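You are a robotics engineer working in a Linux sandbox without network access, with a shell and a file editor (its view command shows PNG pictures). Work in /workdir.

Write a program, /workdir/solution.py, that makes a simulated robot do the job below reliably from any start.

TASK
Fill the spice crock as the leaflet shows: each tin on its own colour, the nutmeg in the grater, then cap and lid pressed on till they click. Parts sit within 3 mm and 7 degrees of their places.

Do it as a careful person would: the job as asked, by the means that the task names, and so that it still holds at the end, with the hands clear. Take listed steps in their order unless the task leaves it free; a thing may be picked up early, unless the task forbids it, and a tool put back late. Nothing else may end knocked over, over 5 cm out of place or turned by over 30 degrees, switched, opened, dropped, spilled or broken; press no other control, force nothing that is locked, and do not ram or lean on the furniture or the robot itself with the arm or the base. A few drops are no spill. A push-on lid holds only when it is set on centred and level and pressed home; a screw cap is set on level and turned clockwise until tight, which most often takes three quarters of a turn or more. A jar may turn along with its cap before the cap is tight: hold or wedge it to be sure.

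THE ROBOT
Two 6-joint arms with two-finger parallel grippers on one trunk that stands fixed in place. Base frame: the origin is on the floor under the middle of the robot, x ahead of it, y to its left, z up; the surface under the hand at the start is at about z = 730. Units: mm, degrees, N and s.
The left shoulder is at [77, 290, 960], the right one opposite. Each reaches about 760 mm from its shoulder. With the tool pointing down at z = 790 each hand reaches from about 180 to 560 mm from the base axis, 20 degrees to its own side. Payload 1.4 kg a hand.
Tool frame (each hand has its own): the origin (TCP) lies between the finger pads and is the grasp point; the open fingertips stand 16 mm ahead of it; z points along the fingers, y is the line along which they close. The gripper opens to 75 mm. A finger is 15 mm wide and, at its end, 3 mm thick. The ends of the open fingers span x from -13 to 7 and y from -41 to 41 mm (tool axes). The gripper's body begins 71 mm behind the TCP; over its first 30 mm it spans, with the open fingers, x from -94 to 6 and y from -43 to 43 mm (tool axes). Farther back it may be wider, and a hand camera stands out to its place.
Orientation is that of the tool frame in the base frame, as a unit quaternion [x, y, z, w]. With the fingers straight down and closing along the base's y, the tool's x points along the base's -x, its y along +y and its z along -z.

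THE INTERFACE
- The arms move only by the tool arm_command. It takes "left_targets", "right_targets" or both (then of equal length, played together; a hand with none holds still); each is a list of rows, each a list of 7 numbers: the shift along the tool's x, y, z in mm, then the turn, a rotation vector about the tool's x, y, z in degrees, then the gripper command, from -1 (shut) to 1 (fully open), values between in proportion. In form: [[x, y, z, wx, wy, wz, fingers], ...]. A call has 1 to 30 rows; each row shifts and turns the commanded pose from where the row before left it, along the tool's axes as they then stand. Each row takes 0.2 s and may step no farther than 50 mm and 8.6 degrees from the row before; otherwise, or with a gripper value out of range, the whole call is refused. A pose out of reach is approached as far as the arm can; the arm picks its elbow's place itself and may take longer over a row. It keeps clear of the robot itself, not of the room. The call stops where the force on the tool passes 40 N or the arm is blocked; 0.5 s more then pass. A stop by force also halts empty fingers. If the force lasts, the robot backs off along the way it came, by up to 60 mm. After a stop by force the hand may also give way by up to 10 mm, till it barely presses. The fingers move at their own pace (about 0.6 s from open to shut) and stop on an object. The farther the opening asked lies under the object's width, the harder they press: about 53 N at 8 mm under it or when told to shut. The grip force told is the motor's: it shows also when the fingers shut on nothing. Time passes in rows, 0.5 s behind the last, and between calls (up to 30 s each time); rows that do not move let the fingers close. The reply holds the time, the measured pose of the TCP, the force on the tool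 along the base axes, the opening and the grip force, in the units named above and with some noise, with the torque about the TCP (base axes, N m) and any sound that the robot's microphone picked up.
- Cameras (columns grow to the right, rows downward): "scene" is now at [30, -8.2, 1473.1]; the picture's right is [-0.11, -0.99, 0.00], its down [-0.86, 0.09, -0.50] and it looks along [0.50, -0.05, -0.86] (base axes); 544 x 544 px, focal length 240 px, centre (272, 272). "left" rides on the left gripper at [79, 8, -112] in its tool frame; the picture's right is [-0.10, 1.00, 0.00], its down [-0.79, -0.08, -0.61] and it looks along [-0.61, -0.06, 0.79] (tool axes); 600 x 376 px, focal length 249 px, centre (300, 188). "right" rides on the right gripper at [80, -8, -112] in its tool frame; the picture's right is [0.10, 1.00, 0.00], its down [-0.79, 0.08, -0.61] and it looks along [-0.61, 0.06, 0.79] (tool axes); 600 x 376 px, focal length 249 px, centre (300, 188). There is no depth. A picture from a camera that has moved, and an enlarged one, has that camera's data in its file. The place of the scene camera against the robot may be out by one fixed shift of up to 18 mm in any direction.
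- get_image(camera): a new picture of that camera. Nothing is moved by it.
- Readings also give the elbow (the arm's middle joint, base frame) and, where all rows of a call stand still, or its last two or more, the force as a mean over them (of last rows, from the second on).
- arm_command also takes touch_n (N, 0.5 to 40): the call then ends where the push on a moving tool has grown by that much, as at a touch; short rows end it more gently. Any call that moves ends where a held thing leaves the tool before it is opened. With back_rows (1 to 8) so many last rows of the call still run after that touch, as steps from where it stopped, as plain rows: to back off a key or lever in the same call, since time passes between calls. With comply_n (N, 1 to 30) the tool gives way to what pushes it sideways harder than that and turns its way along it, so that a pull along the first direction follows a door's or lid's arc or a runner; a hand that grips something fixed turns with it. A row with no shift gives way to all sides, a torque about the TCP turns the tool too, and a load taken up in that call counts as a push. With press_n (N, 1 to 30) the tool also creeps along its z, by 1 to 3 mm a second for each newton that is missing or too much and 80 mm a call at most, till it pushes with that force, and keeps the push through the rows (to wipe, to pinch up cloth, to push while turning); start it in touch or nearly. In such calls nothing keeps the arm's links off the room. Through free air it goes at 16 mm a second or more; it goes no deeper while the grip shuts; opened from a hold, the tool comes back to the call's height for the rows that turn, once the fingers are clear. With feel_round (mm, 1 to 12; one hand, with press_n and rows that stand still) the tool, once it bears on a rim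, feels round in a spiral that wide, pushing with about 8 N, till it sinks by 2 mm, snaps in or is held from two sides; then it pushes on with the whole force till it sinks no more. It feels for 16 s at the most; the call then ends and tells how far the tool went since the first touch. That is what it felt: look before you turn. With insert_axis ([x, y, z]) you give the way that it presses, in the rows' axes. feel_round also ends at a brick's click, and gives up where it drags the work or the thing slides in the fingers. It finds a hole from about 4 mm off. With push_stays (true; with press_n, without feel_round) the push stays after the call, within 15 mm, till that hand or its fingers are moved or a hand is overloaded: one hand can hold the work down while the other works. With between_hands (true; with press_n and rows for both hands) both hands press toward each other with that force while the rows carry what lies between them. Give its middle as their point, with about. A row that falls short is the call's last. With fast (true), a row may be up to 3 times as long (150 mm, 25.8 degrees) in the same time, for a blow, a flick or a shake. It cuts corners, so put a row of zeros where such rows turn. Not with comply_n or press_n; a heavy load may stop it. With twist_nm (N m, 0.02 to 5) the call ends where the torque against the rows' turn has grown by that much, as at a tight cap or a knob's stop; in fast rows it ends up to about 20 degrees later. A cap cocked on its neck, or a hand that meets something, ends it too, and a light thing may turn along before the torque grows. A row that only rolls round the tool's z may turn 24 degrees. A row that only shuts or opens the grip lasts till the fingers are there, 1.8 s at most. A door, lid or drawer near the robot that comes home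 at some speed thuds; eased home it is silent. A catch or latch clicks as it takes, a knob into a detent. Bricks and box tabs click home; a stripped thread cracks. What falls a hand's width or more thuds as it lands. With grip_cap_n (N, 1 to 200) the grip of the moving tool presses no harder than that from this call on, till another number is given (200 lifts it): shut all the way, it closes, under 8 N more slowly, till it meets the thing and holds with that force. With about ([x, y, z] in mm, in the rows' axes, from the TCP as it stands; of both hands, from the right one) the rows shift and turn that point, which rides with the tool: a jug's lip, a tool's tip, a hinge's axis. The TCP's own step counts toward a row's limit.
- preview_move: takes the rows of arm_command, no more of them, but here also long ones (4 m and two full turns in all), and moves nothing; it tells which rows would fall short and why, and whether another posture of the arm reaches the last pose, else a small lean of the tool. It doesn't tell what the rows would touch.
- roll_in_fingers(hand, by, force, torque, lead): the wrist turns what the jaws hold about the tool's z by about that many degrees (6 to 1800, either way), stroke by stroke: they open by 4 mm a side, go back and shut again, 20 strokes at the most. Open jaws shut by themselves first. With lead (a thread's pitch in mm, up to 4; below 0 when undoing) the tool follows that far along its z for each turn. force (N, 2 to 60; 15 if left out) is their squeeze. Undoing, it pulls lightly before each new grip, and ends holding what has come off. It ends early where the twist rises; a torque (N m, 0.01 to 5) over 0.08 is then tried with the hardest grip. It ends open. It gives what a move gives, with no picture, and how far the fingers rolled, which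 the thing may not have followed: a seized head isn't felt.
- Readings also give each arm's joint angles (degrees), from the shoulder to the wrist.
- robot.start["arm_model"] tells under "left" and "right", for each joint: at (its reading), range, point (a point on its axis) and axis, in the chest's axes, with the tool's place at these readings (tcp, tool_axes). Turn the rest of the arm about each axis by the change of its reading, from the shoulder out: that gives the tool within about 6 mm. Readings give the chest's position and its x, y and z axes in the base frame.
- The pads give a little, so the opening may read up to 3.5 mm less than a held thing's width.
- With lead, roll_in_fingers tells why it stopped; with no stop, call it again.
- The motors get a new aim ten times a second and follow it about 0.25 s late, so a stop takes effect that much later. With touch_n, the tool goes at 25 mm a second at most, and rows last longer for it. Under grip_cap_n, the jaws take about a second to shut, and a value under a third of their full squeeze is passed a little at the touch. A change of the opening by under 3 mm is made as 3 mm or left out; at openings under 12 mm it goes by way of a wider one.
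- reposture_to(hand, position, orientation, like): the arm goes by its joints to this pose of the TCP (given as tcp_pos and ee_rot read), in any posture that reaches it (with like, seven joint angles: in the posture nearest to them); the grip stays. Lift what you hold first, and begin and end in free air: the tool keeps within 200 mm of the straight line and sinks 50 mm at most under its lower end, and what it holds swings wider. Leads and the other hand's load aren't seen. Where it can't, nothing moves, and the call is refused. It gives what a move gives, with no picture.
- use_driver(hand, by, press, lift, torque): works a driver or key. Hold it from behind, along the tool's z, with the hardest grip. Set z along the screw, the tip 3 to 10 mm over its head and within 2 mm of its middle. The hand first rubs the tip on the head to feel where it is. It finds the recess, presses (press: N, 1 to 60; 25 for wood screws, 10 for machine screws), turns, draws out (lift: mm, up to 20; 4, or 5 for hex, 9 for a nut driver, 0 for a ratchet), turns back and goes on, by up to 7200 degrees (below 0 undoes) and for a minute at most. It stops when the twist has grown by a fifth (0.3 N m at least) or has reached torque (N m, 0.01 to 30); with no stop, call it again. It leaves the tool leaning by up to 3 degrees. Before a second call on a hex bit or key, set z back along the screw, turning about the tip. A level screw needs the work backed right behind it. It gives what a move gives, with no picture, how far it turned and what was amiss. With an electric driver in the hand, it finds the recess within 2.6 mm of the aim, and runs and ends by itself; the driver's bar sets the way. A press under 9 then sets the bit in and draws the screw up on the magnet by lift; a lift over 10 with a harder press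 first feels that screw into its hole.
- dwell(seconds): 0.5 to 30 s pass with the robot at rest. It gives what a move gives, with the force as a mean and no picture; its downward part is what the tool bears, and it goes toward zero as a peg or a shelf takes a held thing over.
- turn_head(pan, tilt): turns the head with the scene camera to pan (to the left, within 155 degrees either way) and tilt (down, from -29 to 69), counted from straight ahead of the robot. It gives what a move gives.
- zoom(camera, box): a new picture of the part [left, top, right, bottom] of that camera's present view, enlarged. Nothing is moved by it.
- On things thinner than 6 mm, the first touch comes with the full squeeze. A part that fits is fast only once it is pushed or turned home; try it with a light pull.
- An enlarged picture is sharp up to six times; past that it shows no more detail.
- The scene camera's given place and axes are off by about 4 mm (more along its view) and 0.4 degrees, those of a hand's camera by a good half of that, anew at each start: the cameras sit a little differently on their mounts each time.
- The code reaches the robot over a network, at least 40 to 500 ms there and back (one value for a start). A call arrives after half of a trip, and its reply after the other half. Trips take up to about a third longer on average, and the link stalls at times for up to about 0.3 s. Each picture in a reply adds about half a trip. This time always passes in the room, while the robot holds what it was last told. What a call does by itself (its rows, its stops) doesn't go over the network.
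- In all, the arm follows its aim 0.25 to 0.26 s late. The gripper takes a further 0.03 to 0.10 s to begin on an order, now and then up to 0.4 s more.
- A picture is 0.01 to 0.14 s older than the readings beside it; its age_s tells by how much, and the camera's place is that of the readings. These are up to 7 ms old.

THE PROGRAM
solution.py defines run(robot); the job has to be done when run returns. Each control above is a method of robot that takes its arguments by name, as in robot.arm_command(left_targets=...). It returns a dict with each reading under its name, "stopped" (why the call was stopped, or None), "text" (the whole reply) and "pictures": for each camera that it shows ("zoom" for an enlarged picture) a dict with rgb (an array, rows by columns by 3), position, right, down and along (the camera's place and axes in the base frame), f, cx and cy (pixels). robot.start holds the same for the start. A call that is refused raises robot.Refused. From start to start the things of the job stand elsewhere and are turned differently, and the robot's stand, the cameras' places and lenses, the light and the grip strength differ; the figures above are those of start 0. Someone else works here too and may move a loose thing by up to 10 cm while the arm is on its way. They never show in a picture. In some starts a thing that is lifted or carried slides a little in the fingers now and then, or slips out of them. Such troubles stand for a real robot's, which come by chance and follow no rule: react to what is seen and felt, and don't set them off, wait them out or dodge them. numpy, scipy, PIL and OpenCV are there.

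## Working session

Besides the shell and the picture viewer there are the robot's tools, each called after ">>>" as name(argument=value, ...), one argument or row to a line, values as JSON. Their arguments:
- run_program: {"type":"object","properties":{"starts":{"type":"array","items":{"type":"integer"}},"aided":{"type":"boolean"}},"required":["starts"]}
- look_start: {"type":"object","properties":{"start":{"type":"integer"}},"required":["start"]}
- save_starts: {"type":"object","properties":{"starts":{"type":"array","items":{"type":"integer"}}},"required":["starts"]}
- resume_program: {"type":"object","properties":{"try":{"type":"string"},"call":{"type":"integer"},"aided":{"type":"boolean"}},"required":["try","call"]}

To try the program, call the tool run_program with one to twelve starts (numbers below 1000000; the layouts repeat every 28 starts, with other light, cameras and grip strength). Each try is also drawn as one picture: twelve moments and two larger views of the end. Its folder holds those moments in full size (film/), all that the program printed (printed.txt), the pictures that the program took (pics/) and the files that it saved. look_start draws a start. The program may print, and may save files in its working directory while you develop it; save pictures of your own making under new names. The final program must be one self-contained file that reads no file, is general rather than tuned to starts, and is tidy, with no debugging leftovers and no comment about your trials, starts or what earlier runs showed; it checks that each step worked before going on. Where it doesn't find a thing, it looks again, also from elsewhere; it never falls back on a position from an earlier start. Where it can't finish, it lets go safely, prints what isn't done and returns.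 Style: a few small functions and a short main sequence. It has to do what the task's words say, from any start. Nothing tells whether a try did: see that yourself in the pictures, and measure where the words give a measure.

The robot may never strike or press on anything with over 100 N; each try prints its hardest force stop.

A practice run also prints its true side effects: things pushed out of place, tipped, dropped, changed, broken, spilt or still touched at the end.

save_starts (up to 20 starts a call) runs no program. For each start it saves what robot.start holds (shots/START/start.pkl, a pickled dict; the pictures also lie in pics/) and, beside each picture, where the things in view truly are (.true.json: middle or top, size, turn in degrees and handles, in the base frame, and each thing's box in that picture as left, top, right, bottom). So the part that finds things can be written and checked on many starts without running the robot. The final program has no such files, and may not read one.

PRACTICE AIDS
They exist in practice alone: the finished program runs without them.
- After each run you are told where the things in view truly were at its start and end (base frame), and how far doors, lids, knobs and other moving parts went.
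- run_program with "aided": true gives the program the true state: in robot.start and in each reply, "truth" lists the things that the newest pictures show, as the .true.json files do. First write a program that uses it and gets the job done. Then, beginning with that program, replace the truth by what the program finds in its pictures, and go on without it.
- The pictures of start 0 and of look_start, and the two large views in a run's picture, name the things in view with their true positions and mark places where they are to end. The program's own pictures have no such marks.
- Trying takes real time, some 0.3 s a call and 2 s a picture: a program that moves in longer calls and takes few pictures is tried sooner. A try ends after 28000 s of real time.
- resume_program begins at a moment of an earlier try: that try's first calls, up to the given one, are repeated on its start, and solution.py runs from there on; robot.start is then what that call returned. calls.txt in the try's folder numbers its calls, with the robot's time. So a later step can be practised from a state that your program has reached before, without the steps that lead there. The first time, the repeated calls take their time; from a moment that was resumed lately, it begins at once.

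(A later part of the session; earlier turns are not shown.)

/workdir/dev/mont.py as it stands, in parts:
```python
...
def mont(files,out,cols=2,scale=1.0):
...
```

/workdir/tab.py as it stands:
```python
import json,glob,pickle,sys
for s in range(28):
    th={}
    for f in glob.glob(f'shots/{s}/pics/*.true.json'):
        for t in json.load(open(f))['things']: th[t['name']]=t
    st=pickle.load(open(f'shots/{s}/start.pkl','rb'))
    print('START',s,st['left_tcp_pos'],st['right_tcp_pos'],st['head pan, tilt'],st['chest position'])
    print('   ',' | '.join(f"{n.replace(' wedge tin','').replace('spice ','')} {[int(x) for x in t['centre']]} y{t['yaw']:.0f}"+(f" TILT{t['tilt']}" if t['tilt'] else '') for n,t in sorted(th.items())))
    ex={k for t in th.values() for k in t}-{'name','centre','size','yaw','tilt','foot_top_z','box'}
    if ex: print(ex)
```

```bash
cd /workdir; cat dev/p2_vision.py; cat dev/p3_arm.py
```

```text
# ---------------------------------------------------------------- fitting shapes to pictures

def camera_pose(picture):
    axes = np.c_[picture["right"], picture["down"], picture["along"]]
    return pose(picture["position"], Rotation.from_matrix(axes).as_rotvec(degrees=True))


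class View:
    """A picture with its camera's pose, and the things that may hide others in it."""

    def __init__(self, picture, camera, screens=()):
        self.rgb, self.f, self.camera, self.screens = picture["rgb"], picture["f"], camera, list(screens)
        self.centre, self.size = np.array([picture["cx"], picture["cy"]]) - 0.5, np.array(self.rgb.shape[1::-1])
        light = cv2.GaussianBlur(np.log(self.rgb.astype(np.float32) + 30), (0, 0), 0.8)
        self.slopes, self.maps = (cv2.Sobel(light, -1, 1, 0) / 8, cv2.Sobel(light, -1, 0, 1) / 8), None

    @property
    def eye(self):
        return self.camera[:3, 3]

    def project(self, points):
        """Pixels and depths of points."""
        local = (points - self.eye) @ self.camera[:3, :3]
        depth = np.maximum(local[..., 2], 1.0)
        return local[..., :2] / depth[..., None] * self.f + self.centre, depth

    def ray(self, pixel):
        return unit(self.camera[:3, :3] @ np.r_[(pixel - self.centre) / self.f, 1])

    def sees(self, points, solids):
        """Which points are in the picture and not behind one of the solids."""
        pixels = self.project(points)[0]
        inside = ((pixels > 2) & (pixels < self.size - 3)).all(1)
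        triangles = np.concatenate([apply(T, shape.triangles) for shape, T in solids + self.screens])
        spots = self.project(triangles)[0]
        near = ((spots.max(1) >= pixels.min(0)) & (spots.min(1) <= pixels.max(0))).all(1)
        a, b, c = triangles[near].transpose(1, 0, 2)
        normal, out = np.cross(b - a, c - a), self.eye - a
        height = (normal * out).sum(1)
        planes = np.stack([-normal, np.cross(c - a, out), np.cross(out, b - a)])[:, height > 1e-6]
        rays = points[inside] - self.eye
        whole, u, v = planes.astype(np.float32) @ unit(rays).astype(np.float32).T
        before = height[height > 1e-6, None] < whole * (norm(rays, axis=1) - 0.7)
        inside[inside] = ~((u >= 0) & (v >= 0) & (u + v <= whole) & before).any(0)
        return inside

    def edges(self, shape, T):
        """Visible edge points: pixels, normals, weights, and how a change of pose moves them."""
        i = shape.edges_facing(apply(inv(T), self.eye))
        i = i[self.sees(apply(T, shape.points[i]), [(shape, T)])]
        points = apply(T, shape.points[i])
        pixels, depth = self.project(points)
        along = unit(self.project(points + 0.1 * shape.along[i] @ T[:3, :3].T)[0] - pixels)
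        normals = along[:, ::-1] * (-1, 1)
        pull = np.c_[normals * self.f, ((self.centre - pixels) * normals).sum(1)] @ self.camera[:3, :3].T
        pull /= depth[:, None]
        return pixels, normals, shape.weight[i], np.c_[pull, np.radians(np.cross(points - T[:3, 3], pull))]

    def steps(self, pixels, normals, span):
        """Offsets and strengths of the picture's edges along each normal."""
        offsets = np.arange(-span - 1.0, span + 2)
        grid = (pixels[:, None] + offsets[:, None] * normals[:, None]).astype(np.float32)
        gx, gy = (cv2.remap(slope, grid, None, cv2.INTER_LINEAR) for slope in self.slopes)
        across, strength = edge_strength(gx, gy, normals[:, :1, None], normals[:, 1:, None])
        before, here, after = across[:, :-2], across[:, 1:-1], across[:, 2:]
        fine = np.clip((after - before) / np.maximum(2 * (2 * here - before - after), 1e-9), -0.5, 0.5)
        return offsets[1:-1] + fine, strength[:, 1:-1] * ((here > before) & (here >= after))


def edge_strength(gx, gy, nx, ny):
    across = norm(gx * nx + gy * ny, axis=-1)
    clean = np.maximum(across - 1.5 * norm(gx * ny - gy * nx, axis=-1), 0)
    return across, clean / (clean + 0.03)


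def fit(views, shape, start, doubt, spans=(8, 4, 3), T=None):
    """The pose that lays the shape's edges on the pictures', and the share of them that match.

    doubt: how far (mm, degrees) the pose may be from start. T: where to begin, if not at start.
    """
    T, prior = start if T is None else T, np.diag(1 / np.repeat(doubt, 3) ** 2)
    for span in spans:
        found = [(view, *view.edges(shape, T)) for view in views]
        found = [(*view.steps(pixels, normals, span + 2), weight, pull)
                 for view, pixels, normals, weight, pull in found if len(pixels) > 10]
        if not found:
            return T, 0.0
        offsets, strength, weight, pull = map(np.concatenate, zip(*found))
        change, strayed = np.zeros(6), change_between(start, T)
        for blur in np.geomspace(span / 2, max(span / 5, 0.8), 5):
            match = strength * np.exp(-0.5 * ((offsets - (pull @ change)[:, None]) / blur) ** 2)
            trust = weight / (match.sum(1) + 0.15) / (2 * blur) ** 2
            change = np.linalg.solve(pull.T * (trust * match.sum(1)) @ pull + prior,
                                     pull.T @ (trust * (match * offsets).sum(1)) - prior @ strayed)
        T = nudge(T, change)
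    return T, np.average(match.max(1), weights=weight)


def slide(view, shape, T, reach):
    """The best place for the shape within reach (mm) across the picture, and its score."""
    pad, step = 160, 2
    if view.maps is None:
        angles = np.arange(8, dtype=np.float32) * np.float32(np.pi / 8)
        maps = [cv2.GaussianBlur(edge_strength(*view.slopes, np.cos(a), np.sin(a))[1], (0, 0), 1.5) for a in angles]
        view.maps = np.pad(maps, ((0, 0), (pad, pad), (pad, pad)))
    pixels, normals, weight, _ = view.edges(shape, T)
    if len(pixels) < 10:
        return T, 0.0
    origin, depth = view.project(T[:3, 3])
    r = int(min(reach * view.f / depth, pad - 1))
    ways = np.round(np.arctan2(normals[:, 1], normals[:, 0]) * 8 / np.pi).astype(int) % 8
    votes = sum(w * view.maps[way, y - r:y + r + 1:step, x - r:x + r + 1:step]
                for way, (x, y), w in zip(ways, np.round(pixels).astype(int) + pad, weight.astype(np.float32)))
    best = np.array(np.unravel_index(votes.argmax(), votes.shape))[::-1] * step - r
    place = view.eye + view.ray(origin + best) * norm(T[:3, 3] - view.eye)
    return pose(place - T[:3, 3]) @ T, votes.max() / weight.sum()


def search(view, shape, guesses, reach, doubt, tries=3):
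    """The best fit from several rough poses."""
    slid = sorted((slide(view, shape, T, reach) for T in guesses), key=lambda found: -found[1])
    return max((fit([view], shape, T, doubt) for T, _ in slid[:tries]), key=lambda found: found[1])


def around(T, view, depth, angle=0):
    """T, and poses nearer to the camera, farther from it and turned about their own axis."""
    away = unit(T[:3, 3] - view.eye)
    return [pose(away * d) @ T @ spin(a) for d in (0, -depth, depth) for a in {0, -angle, angle}]


# ---------------------------------------------------------------- the arms

UPPER_ARM, FOREARM, WRIST, FOREARM_BEND = 264.0, 252.2, 74.0, 13.8
TOOL_TO_WRIST = np.array([-44, 0, -166.3])
DOWN = pose(turn=(0, 180, 0))
FINGER = (16, -6.5, 3), (-22, -30, 9), (-47, -72, 20), (-60, -94, 27)  # z, back edge, thickness
FINGER_FRONT = 6.5
SLACK = np.array([0.7, 1.6, 1.6, 2.6, 2.0, 2.4])  # joint travel that takes up friction and play


def joints(side, T):
    """Joint angles for tool poses (azimuth, shoulder, elbow, wrist, lean, roll), and the stretch."""
    x, y, z = (T[..., :3, i] for i in range(3))
    wrist = T[..., :3, 3] + T[..., :3, :3] @ TOOL_TO_WRIST - (60, 300 * side, 960)
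    out = unit(wrist * (1, 1, 0))
    across = np.cross((0, 0, 1), out)
    pitch = np.arctan2((z * out).sum(-1), -z[..., 2])
    r, h = (wrist * out).sum(-1) - 20 - WRIST * np.sin(pitch), wrist[..., 2] + WRIST * np.cos(pitch)
    stretch = np.hypot(r, h)
    d = np.clip(stretch, 50, 512)
    shoulder = np.arctan2(h, r) + np.arccos((d ** 2 + UPPER_ARM ** 2 - FOREARM ** 2) / (2 * d * UPPER_ARM))
    elbow = np.arccos((d ** 2 - UPPER_ARM ** 2 - FOREARM ** 2) / (2 * UPPER_ARM * FOREARM))
    angles = (np.arctan2(out[..., 1], out[..., 0]), shoulder, elbow, pitch - shoulder + elbow,
              np.arcsin((z * across).sum(-1)), np.arctan2((x * across).sum(-1), (y * across).sum(-1)))
    return np.degrees(np.stack(angles, -1)), stretch


def tool_pose(side, angles):
    azimuth, shoulder, elbow, wrist, lean, roll = angles
    pitch = wrist + shoulder - elbow
    T = pose((60, 300 * side, 960)) @ spin(azimuth) @ pose((20, 0, 0), (0, -shoulder, 0))
    T = T @ pose((UPPER_ARM, 0, 0), (0, elbow, 0)) @ pose((FOREARM, 0, 0), (0, shoulder - elbow - pitch, 0))
    return T @ pose((0, 0, -WRIST), (lean, 0, 0)) @ DOWN @ spin(roll) @ pose(-TOOL_TO_WRIST)


def fingers(opening, margin=0.0):
    """Both fingers' shape in the tool frame."""
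    inner, front = opening / 2 - margin, FINGER_FRONT + margin
    stacks = []
    for way in (1, -1):
        rings = [[(x, way * y, z + margin) for x, y in ((front, inner), (front, inner + thick + 2 * margin),
                  (back - margin, inner + thick + 2 * margin), (back - margin, inner))][::way]
                 for z, back, thick in FINGER[::-1]]
        stacks.append(np.array(rings + [[np.mean(rings[-1], 0)] * 4]))
    return Shape(*stacks)


class Arm:
    """One arm. Its readings are mapped to the head camera's frame by offset and twist."""

    def __init__(self, robot, name, side):
        self.robot, self.name, self.side, self.reply = robot, name, side, robot.start
        self.offset, self.twist, self.opening = np.eye(4), np.eye(4), 75.0
        self.lens = robot.start["pictures"][name]
        self.mount = self.nominal_mount = inv(self.reading) @ camera_pose(self.lens)

    @property
    def reading(self):
        turn = Rotation.from_quat(self.reply[self.name + "_ee_rot"]).as_rotvec(degrees=True)
        return pose(self.reply[self.name + "_tcp_pos"], turn)

    @property
    def tool(self):
        return self.offset @ self.reading @ self.twist

    @property
    def width(self):
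        return self.reply[self.name + "_width"]

    def as_read(self, T):
        return inv(self.offset) @ T @ inv(self.twist)

    def follow(self, path, rest=0, **options):
        """Pass through closely spaced poses (as read), then stand still for some rows."""
        steps = [inv(a) @ b for a, b in zip([self.reading] + path, path)] + [np.eye(4)] * rest
        rows = [[float(v) for v in (*step[:3, 3], *turn_of(step), self.opening / 37.5 - 1)] for step in steps]
        for first in range(0, len(rows), 30):
            self.reply = self.robot.arm_command(**{self.name + "_targets": rows[first:first + 30]}, **options)
            if self.reply["stopped"]:
                return False
        return True

    def line(self, start, end, step):
        change = change_between(start, end)
        count = int(max(norm(change[:3]) / step, norm(change[3:]) / 6)) + 1
        return [nudge(start, change * k / count) for k in range(1, count + 1)]

    def arc(self, start, end):
        a, b = joints(self.side, np.array([start, end]))[0]
        path = [start] + [tool_pose(self.side, q) for q in np.linspace(a, b, int(abs(b - a).max() / 5) + 2)[1:]]
        return [T for one, two in zip(path, path[1:]) for T in self.line(one, two, 48)]

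    def shift(self, T, step=20, rest=0, **options):
        """Go straight to T."""
        return self.follow(self.line(self.reading, self.as_read(T), step), rest, **options)

    def travel(self, T, height):
        """Go to T by way of the given height."""
        start, end = self.reading, self.as_read(T)
        high = [up(max(height - self.offset[2, 3] - P[2, 3], 0)) @ P for P in (start, end)]
        high = [tool_pose(self.side, joints(self.side, P)[0]) for P in high]
        path = self.line(start, high[0], 25) + self.arc(*high) + self.line(high[1], end, 25)
        if not self.follow(path, rest=1):
            raise Trouble(f"the {self.name} arm was stopped on its way: {self.reply['stopped']}")

    def approach(self, T):
        """Come down to T with all joints moving as they will on the way further down."""
        end = self.as_read(T)
        here, below = joints(self.side, np.array([end, up(-25) @ end]))[0]
        start = tool_pose(self.side, here - SLACK * np.where(below - here > -0.15, 1, -1))
        start = up(max(end[2, 3] + 6 - start[2, 3], 0)) @ start
        if not self.follow(self.line(self.reading, start, 20) + self.line(start, end, 6), rest=1):
            raise Trouble(f"the {self.name} hand met something: {self.reply['stopped']}")

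    def set_fingers(self, opening):
        self.opening = opening
        self.follow([], rest=3)

    def look(self, shape, T, margin, screens=()):
        """An enlarged view, from this hand, of where the shape should be."""
        local = apply(inv(self.tool @ self.mount) @ T, shape.corners)
        depth = np.maximum(local[:, 2:], 40)
        spots = np.r_[local[:, :2] - margin, local[:, :2] + margin] / np.r_[depth, depth]
        size = np.array(self.lens["rgb"].shape[1::-1])
        spots = np.clip(spots * self.lens["f"] + (self.lens["cx"], self.lens["cy"]), 0, size)
        half = size * max(0.2, (np.ptp(spots, axis=0) / size / 2).max())
        middle = np.clip((spots.min(0) + spots.max(0)) / 2, half, size - half)
        box = [int(round(v)) for v in (*(middle - half), *(middle + half))]
        picture = self.robot.zoom(camera=self.name, box=box)["pictures"]["zoom"]
        read = camera_pose(picture) @ inv(self.nominal_mount)
        self.reply = {**self.reply, self.name + "_tcp_pos": read[:3, 3],
                      self.name + "_ee_rot": Rotation.from_matrix(read[:3, :3]).as_quat()}
        return View(picture, self.tool @ self.mount, [(fingers(self.width, 1.5), self.tool), *screens])
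```

```bash
cd /workdir; python3 tab.py | cut -c1-330 | head -120; cat dev/collect1.py; cat dev/base0.py; cat dev/mont.py
```

```text
START 0 [305.0, 136.8, 964.0] [303.3, -140.7, 964.1] [-6.2, 59.8] [-0.1, -0.0, 959.9]
    bay [411, -311, 764] y91 | cloves [422, -207, 764] y140 | ginger [527, -345, 764] y-150 | grater cap [396, 386, 749] y-45 | grey work board [477, -10, 738] y-90 | juniper [574, -437, 764] y-90 | mace [526, -263, 764] y135 | nutmeg grater [537, 437, 763] y24 | paprika [325, -212, 752] y14 | round crock [473, -10, 759] y-90 | 
START 1 [309.9, 125.2, 964.0] [260.0, -465.1, 963.0] [-2.4, 48.3] [0.2, 0.0, 959.8]
    bay [489, -360, 764] y150 | cloves [487, -246, 764] y107 | ginger [587, -354, 764] y-150 | grater cap [500, 447, 749] y24 | grey work board [540, -19, 738] y-90 | juniper [595, -483, 764] y-16 | mace [587, -272, 764] y135 | nutmeg grater [392, 454, 746] y-92 TILT90 | paprika [385, -307, 752] y84 | round crock [536, -19, 759]
START 2 [307.8, 129.6, 963.7] [259.8, -460.1, 963.0] [-6.9, 63.3] [-0.1, 0.2, 959.8]
    bay [429, -351, 764] y150 | cloves [423, -240, 764] y-45 | ginger [527, -345, 764] y-150 | grater cap [591, 369, 745] y-30 TILT28 | grey work board [477, -10, 738] y-90 | juniper [571, -505, 757] y161 TILT20 | mace [526, -263, 764] y135 | nutmeg grater [541, 427, 763] y1 | paprika [328, -283, 752] y170 | round crock [473, -1
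START 3 [260.6, 454.5, 983.8] [256.7, -465.6, 963.0] [-1.6, 58.3] [0.1, -0.1, 959.9]
    bay [438, -358, 764] y150 | cloves [311, -324, 752] y27 | ginger [536, -351, 764] y-150 | grater cap [434, 432, 749] y-103 | juniper [514, -476, 764] y21 | mace [534, -269, 764] y135 | nutmeg grater [507, 395, 763] y-97 | paprika [429, -183, 764] y42 | round crock [480, -16, 759] y-90 | crock lid [482, 206, 775] y-90 | sumac
START 4 [243.8, 479.9, 962.1] [272.6, -439.0, 1003.0] [0.9, 60.6] [-0.0, -0.1, 960.0]
    bay [479, -301, 764] y150 | cloves [374, -148, 752] y23 | ginger [577, -295, 764] y-150 | grater cap [641, 416, 745] y118 TILT28 | juniper [612, -419, 764] y20 | mace [576, -213, 764] y135 | nutmeg grater [426, 453, 763] y-62 | paprika [370, -255, 752] y19 | round crock [523, 40, 759] y-90 | crock lid [482, 269, 775] y13 | s
START 5 [321.8, 91.0, 964.3] [247.0, -478.4, 963.2] [-5.5, 49.5] [0.0, -0.0, 959.9]
    bay [372, -381, 752] y-172 | cloves [360, -275, 752] y29 | ginger [577, -395, 764] y-150 | grater cap [443, 361, 749] y-139 | grey work board [527, -60, 738] y-90 | juniper [575, -543, 761] y-101 TILT19 | mace [576, -313, 764] y135 | nutmeg grater [673, 376, 745] y85 TILT90 | paprika [468, -284, 764] y-115 | round crock [523
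START 6 [302.2, 142.0, 1011.9] [270.5, -447.0, 961.9] [3.0, 54.0] [0.1, 0.1, 960.0]
    bay [336, -261, 756] y77 TILT17 | cloves [382, -159, 764] y-104 | ginger [525, -332, 764] y-147 | grater cap [470, 436, 749] y31 | grey work board [459, 0, 738] y-87 | juniper [516, -458, 764] y-99 | mace [520, -250, 764] y138 | nutmeg grater [356, 513, 746] y-175 TILT90 | paprika [424, -250, 764] y-177 | round crock [455, 0
START 7 [350.6, 186.0, 963.9] [279.2, -434.2, 962.6] [-0.1, 58.9] [0.0, -0.2, 960.1]
    bay [324, -235, 752] y-83 | cloves [348, -144, 759] y-28 TILT14 | ginger [527, -295, 764] y-150 | grater cap [514, 519, 745] y53 TILT28 | grey work board [477, 40, 738] y-90 | juniper [502, -428, 764] y69 | mace [526, -213, 764] y135 | nutmeg grater [394, 465, 763] y-122 | paprika [415, -275, 764] y172 | round crock [473, 40
START 8 [292.4, 412.7, 965.9] [296.7, -260.8, 963.6] [-4.7, 62.4] [-0.0, 0.0, 960.0]
    bay [429, -451, 764] y150 | cloves [331, -392, 752] y66 | grater cap [512, 263, 749] y145 | grey work board [477, -110, 738] y-90 | juniper [528, -537, 764] y-170 | mace [526, -363, 764] y135 | nutmeg grater [375, 285, 763] y-36 | paprika [323, -297, 752] y68 | round crock [473, -110, 759] y-90 | crock leaflet [715, -224, 86
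START 9 [300.0, 151.0, 997.1] [273.2, -440.3, 963.3] [1.2, 68.8] [-0.0, -0.1, 960.0]
    bay [316, -299, 752] y82 | cloves [330, -107, 752] y-139 | ginger [524, -292, 764] y-150 | grater cap [474, 521, 746] y-118 TILT31 | grey work board [477, 43, 738] y-90 | juniper [523, -450, 759] y104 TILT14 | mace [523, -210, 764] y135 | nutmeg grater [381, 399, 763] y-37 | paprika [406, -247, 764] y-162 | round crock [473,
START 10 [307.6, 133.6, 963.5] [269.2, -448.0, 962.4] [-2.9, 51.6] [0.0, 0.0, 960.1]
    bay [320, -225, 752] y97 | cloves [436, -179, 764] y-4 | ginger [528, -336, 764] y-150 | grater cap [427, 474, 747] y6 TILT36 | grey work board [476, -1, 738] y-90 | juniper [529, -428, 764] y-170 | mace [526, -254, 764] y135 | nutmeg grater [503, 432, 763] y18 | paprika [371, -345, 764] y-65 | round crock [472, -1, 759] y-9
START 11 [301.4, 143.6, 964.1] [275.5, -433.5, 962.6] [-0.1, 67.8] [-0.1, -0.0, 959.9]
    bay [429, -301, 764] y150 | cloves [321, -234, 752] y70 | ginger [599, -307, 760] y94 TILT19 | grater cap [464, 516, 746] y109 TILT34 | grey work board [477, 40, 738] y-90 | juniper [552, -392, 764] y132 | mace [526, -213, 764] y135 | nutmeg grater [400, 464, 763] y133 | paprika [410, -167, 764] y-107 | round crock [473, 40,
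START 12 [325.0, 225.7, 1010.7] [274.8, -434.6, 960.6] [1.4, 60.9] [-0.1, -0.1, 960.1]
    bay [429, -301, 764] y150 | cloves [331, -209, 752] y117 | ginger [548, -327, 764] y-92 | grater cap [512, 428, 749] y-2 | grey work board [477, 40, 738] y-90 | juniper [568, -417, 764] y115 | mace [562, -224, 764] y-177 | nutmeg grater [452, 547, 746] y-6 TILT90 | paprika [430, -208, 764] y-180 | round crock [473, 40, 759] 
START 13 [316.4, 106.8, 964.1] [330.8, -216.5, 1002.8] [-5.6, 60.1] [0.0, -0.1, 959.9]
    bay [440, -412, 764] y150 | cloves [416, -234, 764] y-6 | ginger [538, -406, 764] y-150 | grater cap [534, 333, 749] y56 | grey work board [491, -71, 738] y-90 | juniper [574, -536, 764] y170 | mace [538, -324, 764] y135 | nutmeg grater [429, 299, 763] y-90 | paprika [323, -330, 752] y-30 | round crock [487, -71, 759] y-90 |
START 14 [344.0, 194.2, 964.0] [312.5, -117.7, 964.0] [3.2, 57.8] [0.2, -0.0, 960.1]
    bay [369, -295, 748] y-86 TILT90 | cloves [474, -168, 764] y-122 | ginger [575, -283, 764] y-150 | grater cap [563, 488, 749] y-78 | grey work board [528, 52, 738] y-90 | juniper [555, -437, 759] y144 TILT21 | mace [575, -202, 764] y135 | nutmeg grater [437, 506, 763] y-169 | paprika [363, -185, 752] y-77 | round crock [524,
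START 15 [258.1, 461.4, 1011.0] [259.7, -457.5, 1002.1] [-5.4, 68.8] [-0.0, 0.1, 960.0]
    bay [442, -331, 764] y-173 | cloves [336, -155, 748] y-92 TILT90 | ginger [537, -341, 764] y-150 | grater cap [525, 475, 744] y-52 TILT25 | juniper [543, -453, 764] y-30 | mace [536, -259, 764] y135 | nutmeg grater [587, 397, 763] y101 | paprika [440, -254, 764] y180 | round crock [484, -6, 759] y-90 | crock lid [449, 229, 7
START 16 [263.1, 73.6, 1001.7] [254.2, -466.1, 963.0] [-4.4, 59.9] [-0.1, -0.1, 959.9]
    bay [355, -352, 760] y155 TILT15 | cloves [324, -258, 752] y-1 | ginger [532, -345, 764] y-150 | grater cap [470, 442, 749] y81 | grey work board [480, -10, 738] y-90 | juniper [532, -470, 764] y-101 | mace [530, -263, 764] y135 | nutmeg grater [405, 341, 763] y139 | paprika [390, -158, 764] y4 | round crock [476, -10, 759] 
START 17 [288.5, 168.5, 1013.4] [280.2, -426.6, 962.9] [4.1, 58.0] [-0.2, 0.1, 960.0]
    bay [325, -247, 752] y135 | cloves [329, -125, 752] y-161 | ginger [527, -295, 764] y-150 | grater cap [399, 488, 749] y-19 | grey work board [477, 40, 738] y-90 | juniper [558, -393, 764] y104 | mace [526, -213, 764] y135 | nutmeg grater [512, 502, 763] y-84 | paprika [413, -186, 764] y-179 | round crock [473, 40, 759] y-90
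START 18 [318.7, 105.7, 963.6] [263.6, -461.4, 962.4] [-5.6, 54.1] [0.0, -0.1, 960.0]
    bay [464, -269, 764] y-172 | cloves [481, -168, 764] y163 | ginger [586, -338, 764] y-147 | grater cap [527, 452, 749] y-65 | grey work board [521, -6, 738] y-87 | juniper [599, -456, 764] y-134 | mace [581, -256, 764] y138 | nutmeg grater [459, 351, 763] y175 | paprika [388, -193, 752] y8 | round crock [517, -6, 759] y-87 |
START 19 [299.9, 146.6, 1029.3] [274.0, -436.7, 961.3] [-1.6, 52.1] [-0.2, 0.2, 959.9]
    bay [484, -275, 764] y-96 | cloves [374, -252, 752] y50 | ginger [588, -308, 764] y-98 | grey work board [527, 40, 738] y-90 | juniper [622, -405, 764] y-37 | mace [576, -213, 764] y135 | nutmeg grater [611, 486, 763] y78 | paprika [424, -120, 764] y82 | round crock [523, 40, 759] y-90 | crock lid [437, 268, 775] y7 | sumac 
START 20 [301.8, 147.2, 1015.4] [262.5, -462.2, 964.1] [-2.3, 62.0] [0.0, -0.2, 960.0]
    bay [355, -350, 761] y128 TILT14 | cloves [422, -165, 764] y113 | ginger [554, -361, 764] y99 | grater cap [524, 342, 749] y-104 | grey work board [477, -10, 738] y-90 | juniper [562, -493, 762] y-49 TILT16 | mace [526, -263, 764] y135 | nutmeg grater [454, 436, 763] y136 | paprika [312, -220, 752] y51 | round crock [473, -1
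START 21 [255.1, 464.8, 962.6] [264.2, -458.0, 1019.7] [-0.3, 63.7] [-0.1, 0.1, 960.2]
    bay [413, -271, 764] y-64 | cloves [417, -163, 764] y161 | ginger [585, -371, 762] y12 TILT20 | grater cap [391, 456, 749] y-158 | juniper [553, -483, 762] y-156 TILT16 | mace [515, -254, 764] y136 | nutmeg grater [529, 378, 763] y124 | paprika [325, -199, 752] y98 | round crock [458, -2, 759] y-89 | crock lid [458, 220, 775
START 22 [260.3, 456.2, 997.0] [260.2, -465.7, 1019.4] [-7.4, 56.8] [-0.1, -0.1, 960.2]
    bay [391, -350, 764] y-161 | cloves [330, -174, 752] y-97 | ginger [531, -355, 764] y-151 | grater cap [479, 337, 749] y-144 | juniper [596, -481, 762] y-54 TILT16 | mace [532, -274, 764] y134 | nutmeg grater [581, 427, 763] y10 | paprika [431, -183, 764] y80 | round crock [485, -20, 759] y-91 | crock lid [494, 202, 775] y-9
START 23 [285.4, 177.1, 1012.2] [276.7, -431.7, 960.7] [0.7, 52.7] [0.0, -0.3, 959.9]
    bay [334, -259, 752] y162 | cloves [431, -219, 764] y69 | ginger [529, -294, 764] y-149 | grater cap [523, 441, 749] y-179 | grey work board [471, 39, 738] y-89 | juniper [532, -387, 764] y-169 | mace [526, -213, 764] y136 | nutmeg grater [370, 471, 763] y-22 | paprika [330, -155, 752] y7 | round crock [467, 39, 759] y-89 | 
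START 24 [361.2, 323.1, 963.5] [292.0, -408.3, 963.2] [4.0, 63.3] [0.0, 0.1, 960.1]
    bay [313, -134, 752] y-59 | cloves [405, -106, 764] y175 | ginger [527, -245, 764] y-150 | grater cap [564, 538, 749] y86 | grey work board [477, 90, 738] y-90 | juniper [534, -372, 764] y65 | mace [526, -163, 764] y135 | nutmeg grater [443, 466, 763] y-61 | paprika [328, -255, 752] y-106 | round crock [473, 90, 759] y-90 | 
START 25 [307.7, 127.4, 964.4] [253.9, -470.3, 992.7] [-4.7, 56.8] [0.2, -0.1, 959.9]
    bay [396, -345, 764] y-101 | cloves [348, -184, 757] y-72 TILT25 | ginger [522, -354, 764] y-150 | grater cap [431, 432, 749] y119 | grey work board [474, -19, 738] y-90 | juniper [549, -463, 764] y27 | mace [522, -273, 764] y135 | nutmeg grater [328, 346, 745] y88 TILT90 | paprika [426, -267, 764] y180 | round crock [470, -
START 26 [305.4, 134.1, 994.5] [264.3, -457.1, 963.5] [-1.2, 64.6] [0.1, -0.0, 959.7]
    bay [330, -235, 752] y-138 | cloves [428, -172, 764] y160 | ginger [526, -346, 764] y-150 | grater cap [543, 401, 749] y-20 | grey work board [476, -12, 738] y-90 | juniper [527, -438, 764] y-170 | mace [525, -264, 764] y135 | nutmeg grater [340, 466, 746] y-95 TILT90 | paprika [389, -328, 764] y81 | round crock [472, -12, 7
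START 27 [320.8, 96.9, 963.9] [256.6, -463.3, 986.8] [-3.1, 61.5] [0.1, -0.1, 960.0]
    bay [322, -317, 752] y-116 | cloves [397, -193, 764] y74 | ginger [527, -345, 764] y-150 | grater cap [589, 424, 746] y-127 TILT31 | grey work board [477, -10, 738] y-90 | juniper [572, -475, 764] y-128 | mace [526, -263, 764] y135 | nutmeg grater [374, 353, 763] y26 | paprika [423, -311, 764] y-174 | round crock [473, -10, 
import sys; sys.path.insert(0,'/workdir/dev')
from base0 import *
from kin import ik
def project(c,P):
    d=np.asarray(P,float)-c['position']
    return np.array([d@c['right'],d@c['down']])/(d@c['along'])*c['f']+[c['cx'],c['cy']]
def run(robot):
    t0=time.time()
    out=[];truth={t['name']:t for t in robot.start['truth']}
    L,R=Arm(robot,'left'),Arm(robot,'right')
    def keep(tag,r,arm=None):
        p=list(r['pictures'].values())[0]
        for t in r['truth']: truth[t['name']]=t
        out.append(dict(tag=tag,pic=p,hand=arm and arm.hand,read=arm and {k:v for k,v in arm.r.items() if k not in('pictures','truth')},cmd=arm and (arm.cp,arm.cR)))
        return p
    L.jump([150,560,1000],aim(30));R.jump([150,-560,1000],aim(-30))
    robot.turn_head(pan=0,tilt=58)
    c=keep('scene',robot.get_image(camera='scene'))
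    for tag,P,h in (('sl',[470,370,750],85),('sr',[470,-330,750],85),('sc',truth['round spice crock']['centre'],45)):
        u=project(c,P); keep(tag,robot.zoom(camera='scene',box=[int(u[0]-h),int(u[1]-h),int(u[0]+h),int(u[1]+h)]))
    def view(A,name,up):
        if name not in truth: return
        s=1 if A.hand=='left' else -1
        P=np.array(truth[name]['centre'],float)+[0,0,up]
        az=np.degrees(np.arctan2(P[1]-300*s,P[0]-60))
        for t in range(0,50,3):
            q,d=ik(A.hand,P,aim(az,t))
            if d<500:break
        Rr=aim(az,t)
        P=P-Rr[:,2]*25
        A.jump(P+[0,0,0],Rr)
        keep(name,robot.zoom(camera=A.hand,box=[130,30,470,243]),A)
    odd=[n for n,t in truth.items() if 'tin' in n and t['tilt']>5]
    names=[n for n in truth if 'tin' in n and n not in odd]
    np.random.seed(int(abs(robot.start['left_tcp_pos'][1])*10));np.random.shuffle(names)
    for n in (odd+names)[:3]: view(R,n,75)
    view(R,'round spice crock',85)
    R.jump([250,-450,950],aim(0))
    view(L,'round spice crock',100)
    for n in ('spice crock lid','nutmeg grater','grater cap','whole nutmeg'): view(L,n,95 if 'lid' in n else 75)
    pickle.dump(dict(shots=out,truth=truth),open('data.pkl','wb'))
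    print('real',t0,time.time())
import numpy as np, pickle, time, os
from scipy.spatial.transform import Rotation as Ro
np.set_printoptions(precision=1,suppress=True,linewidth=160)
def rot(axis,deg): return Ro.from_rotvec(np.asarray(axis,float)*np.radians(deg)).as_matrix()
DOWN=np.diag([-1.,1,-1])
def aim(yaw,tilt=0,side=0): return rot([0,0,1],yaw)@rot([0,1,0],-tilt)@rot([1,0,0],side)@DOWN
class Arm:
    def __init__(s,robot,hand):
        s.robot,s.hand=robot,hand; s.read(robot.start); s.grip=1; s.cp,s.cR=s.p,s.R
    def read(s,r):
        s.r=r; s.p=np.array(r[s.hand+'_tcp_pos']); s.R=Ro.from_quat(r[s.hand+'_ee_rot']).as_matrix()
    def go(s,p,R,grip=None,step=25,hold=0,frm='cmd',**kw):
        if grip is not None: s.grip=grip
        p=np.array(p,float)
        p0,R0=(s.cp,s.cR) if frm=='cmd' else (s.p,s.R)
        w=Ro.from_matrix(R0.T@R).as_rotvec(degrees=True)
        n=int(max(1,np.ceil(np.linalg.norm(p-p0)/step),np.ceil(np.linalg.norm(w)/7)))
        rows=[];Rk=R0
        for k in range(n):
            rows.append([*(Rk.T@(p-p0)/n),*(w/n),s.grip]); Rk=Rk@Ro.from_rotvec(w/n,degrees=True).as_matrix()
        rows+=[[0,0,0,0,0,0,s.grip]]*hold
        t=time.time()
        r=s.robot.arm_command(**{s.hand+'_targets':[[float(x) for x in q] for q in rows]},**kw)
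        s.read(r); s.cp,s.cR=p,R
        print(s.hand,'go',p,'err',s.p-p,Ro.from_matrix(s.R@R.T).as_rotvec(degrees=True),r['stopped'],r[s.hand+'_force'],r[s.hand+'_width'],list(r['pictures']),'t',r['time'],'real %.1f'%(time.time()-t))
        return r
    def jump(s,p,R):
        r=s.robot.reposture_to(hand=s.hand,position=[float(x) for x in p],orientation=[float(x) for x in Ro.from_matrix(R).as_quat()])
        s.read(r); s.cp,s.cR=np.array(p,float),R
        print(s.hand,'jump',p,'err',s.p-p,Ro.from_matrix(s.R@R.T).as_rotvec(degrees=True),r['stopped'])
import sys
from PIL import Image,ImageDraw
def mont(files,out,cols=2,scale=1.0):
    ims=[Image.open(f).convert('RGB') if isinstance(f,str) else Image.fromarray(f) for f in files]
    ims=[i.resize((int(i.width*scale),int(i.height*scale)),Image.LANCZOS) for i in ims]
    w=max(i.width for i in ims);h=max(i.height for i in ims)
    W=Image.new('RGB',(w*cols,h*((len(ims)+cols-1)//cols)))
    for k,i in enumerate(ims):
        W.paste(i,((k%cols)*w,(k//cols)*h))
        if isinstance(files[k],str): ImageDraw.Draw(W).text(((k%cols)*w+3,(k//cols)*h+3),files[k].replace('runs/','').replace('pics/',''),fill=(255,0,255))
    W.save(out)
if __name__=='__main__':
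    mont(sys.argv[4:],sys.argv[1],int(sys.argv[2]),float(sys.argv[3]))
```

View /workdir/start0/pics/000_scene.png

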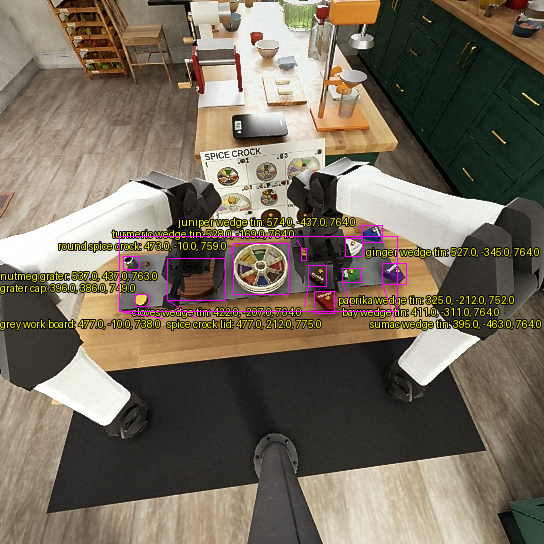

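```bash
cd /workdir; cat > /tmp/a.py <<'E'
import pickle,sys
sys.path.insert(0,'dev')
from mont import mont
d=pickle.load(open('runs/006_start14/data.pkl','rb'))
print([s['tag'] for s in d['shots']])
mont([s['pic']['rgb'] for s in d['shots'][:4]],'/tmp/m1.png',2,1)
mont([s['pic']['rgb'] for s in d['shots'][4:]],'/tmp/m2.png',3,0.75)
E
python3 /tmp/a.py
```

```text
['scene', 'sl', 'sr', 'sc', 'bay wedge tin', 'juniper wedge tin', 'mace wedge tin', 'round spice crock', 'round spice crock', 'spice crock lid', 'nutmeg grater', 'grater cap', 'whole nutmeg']
```

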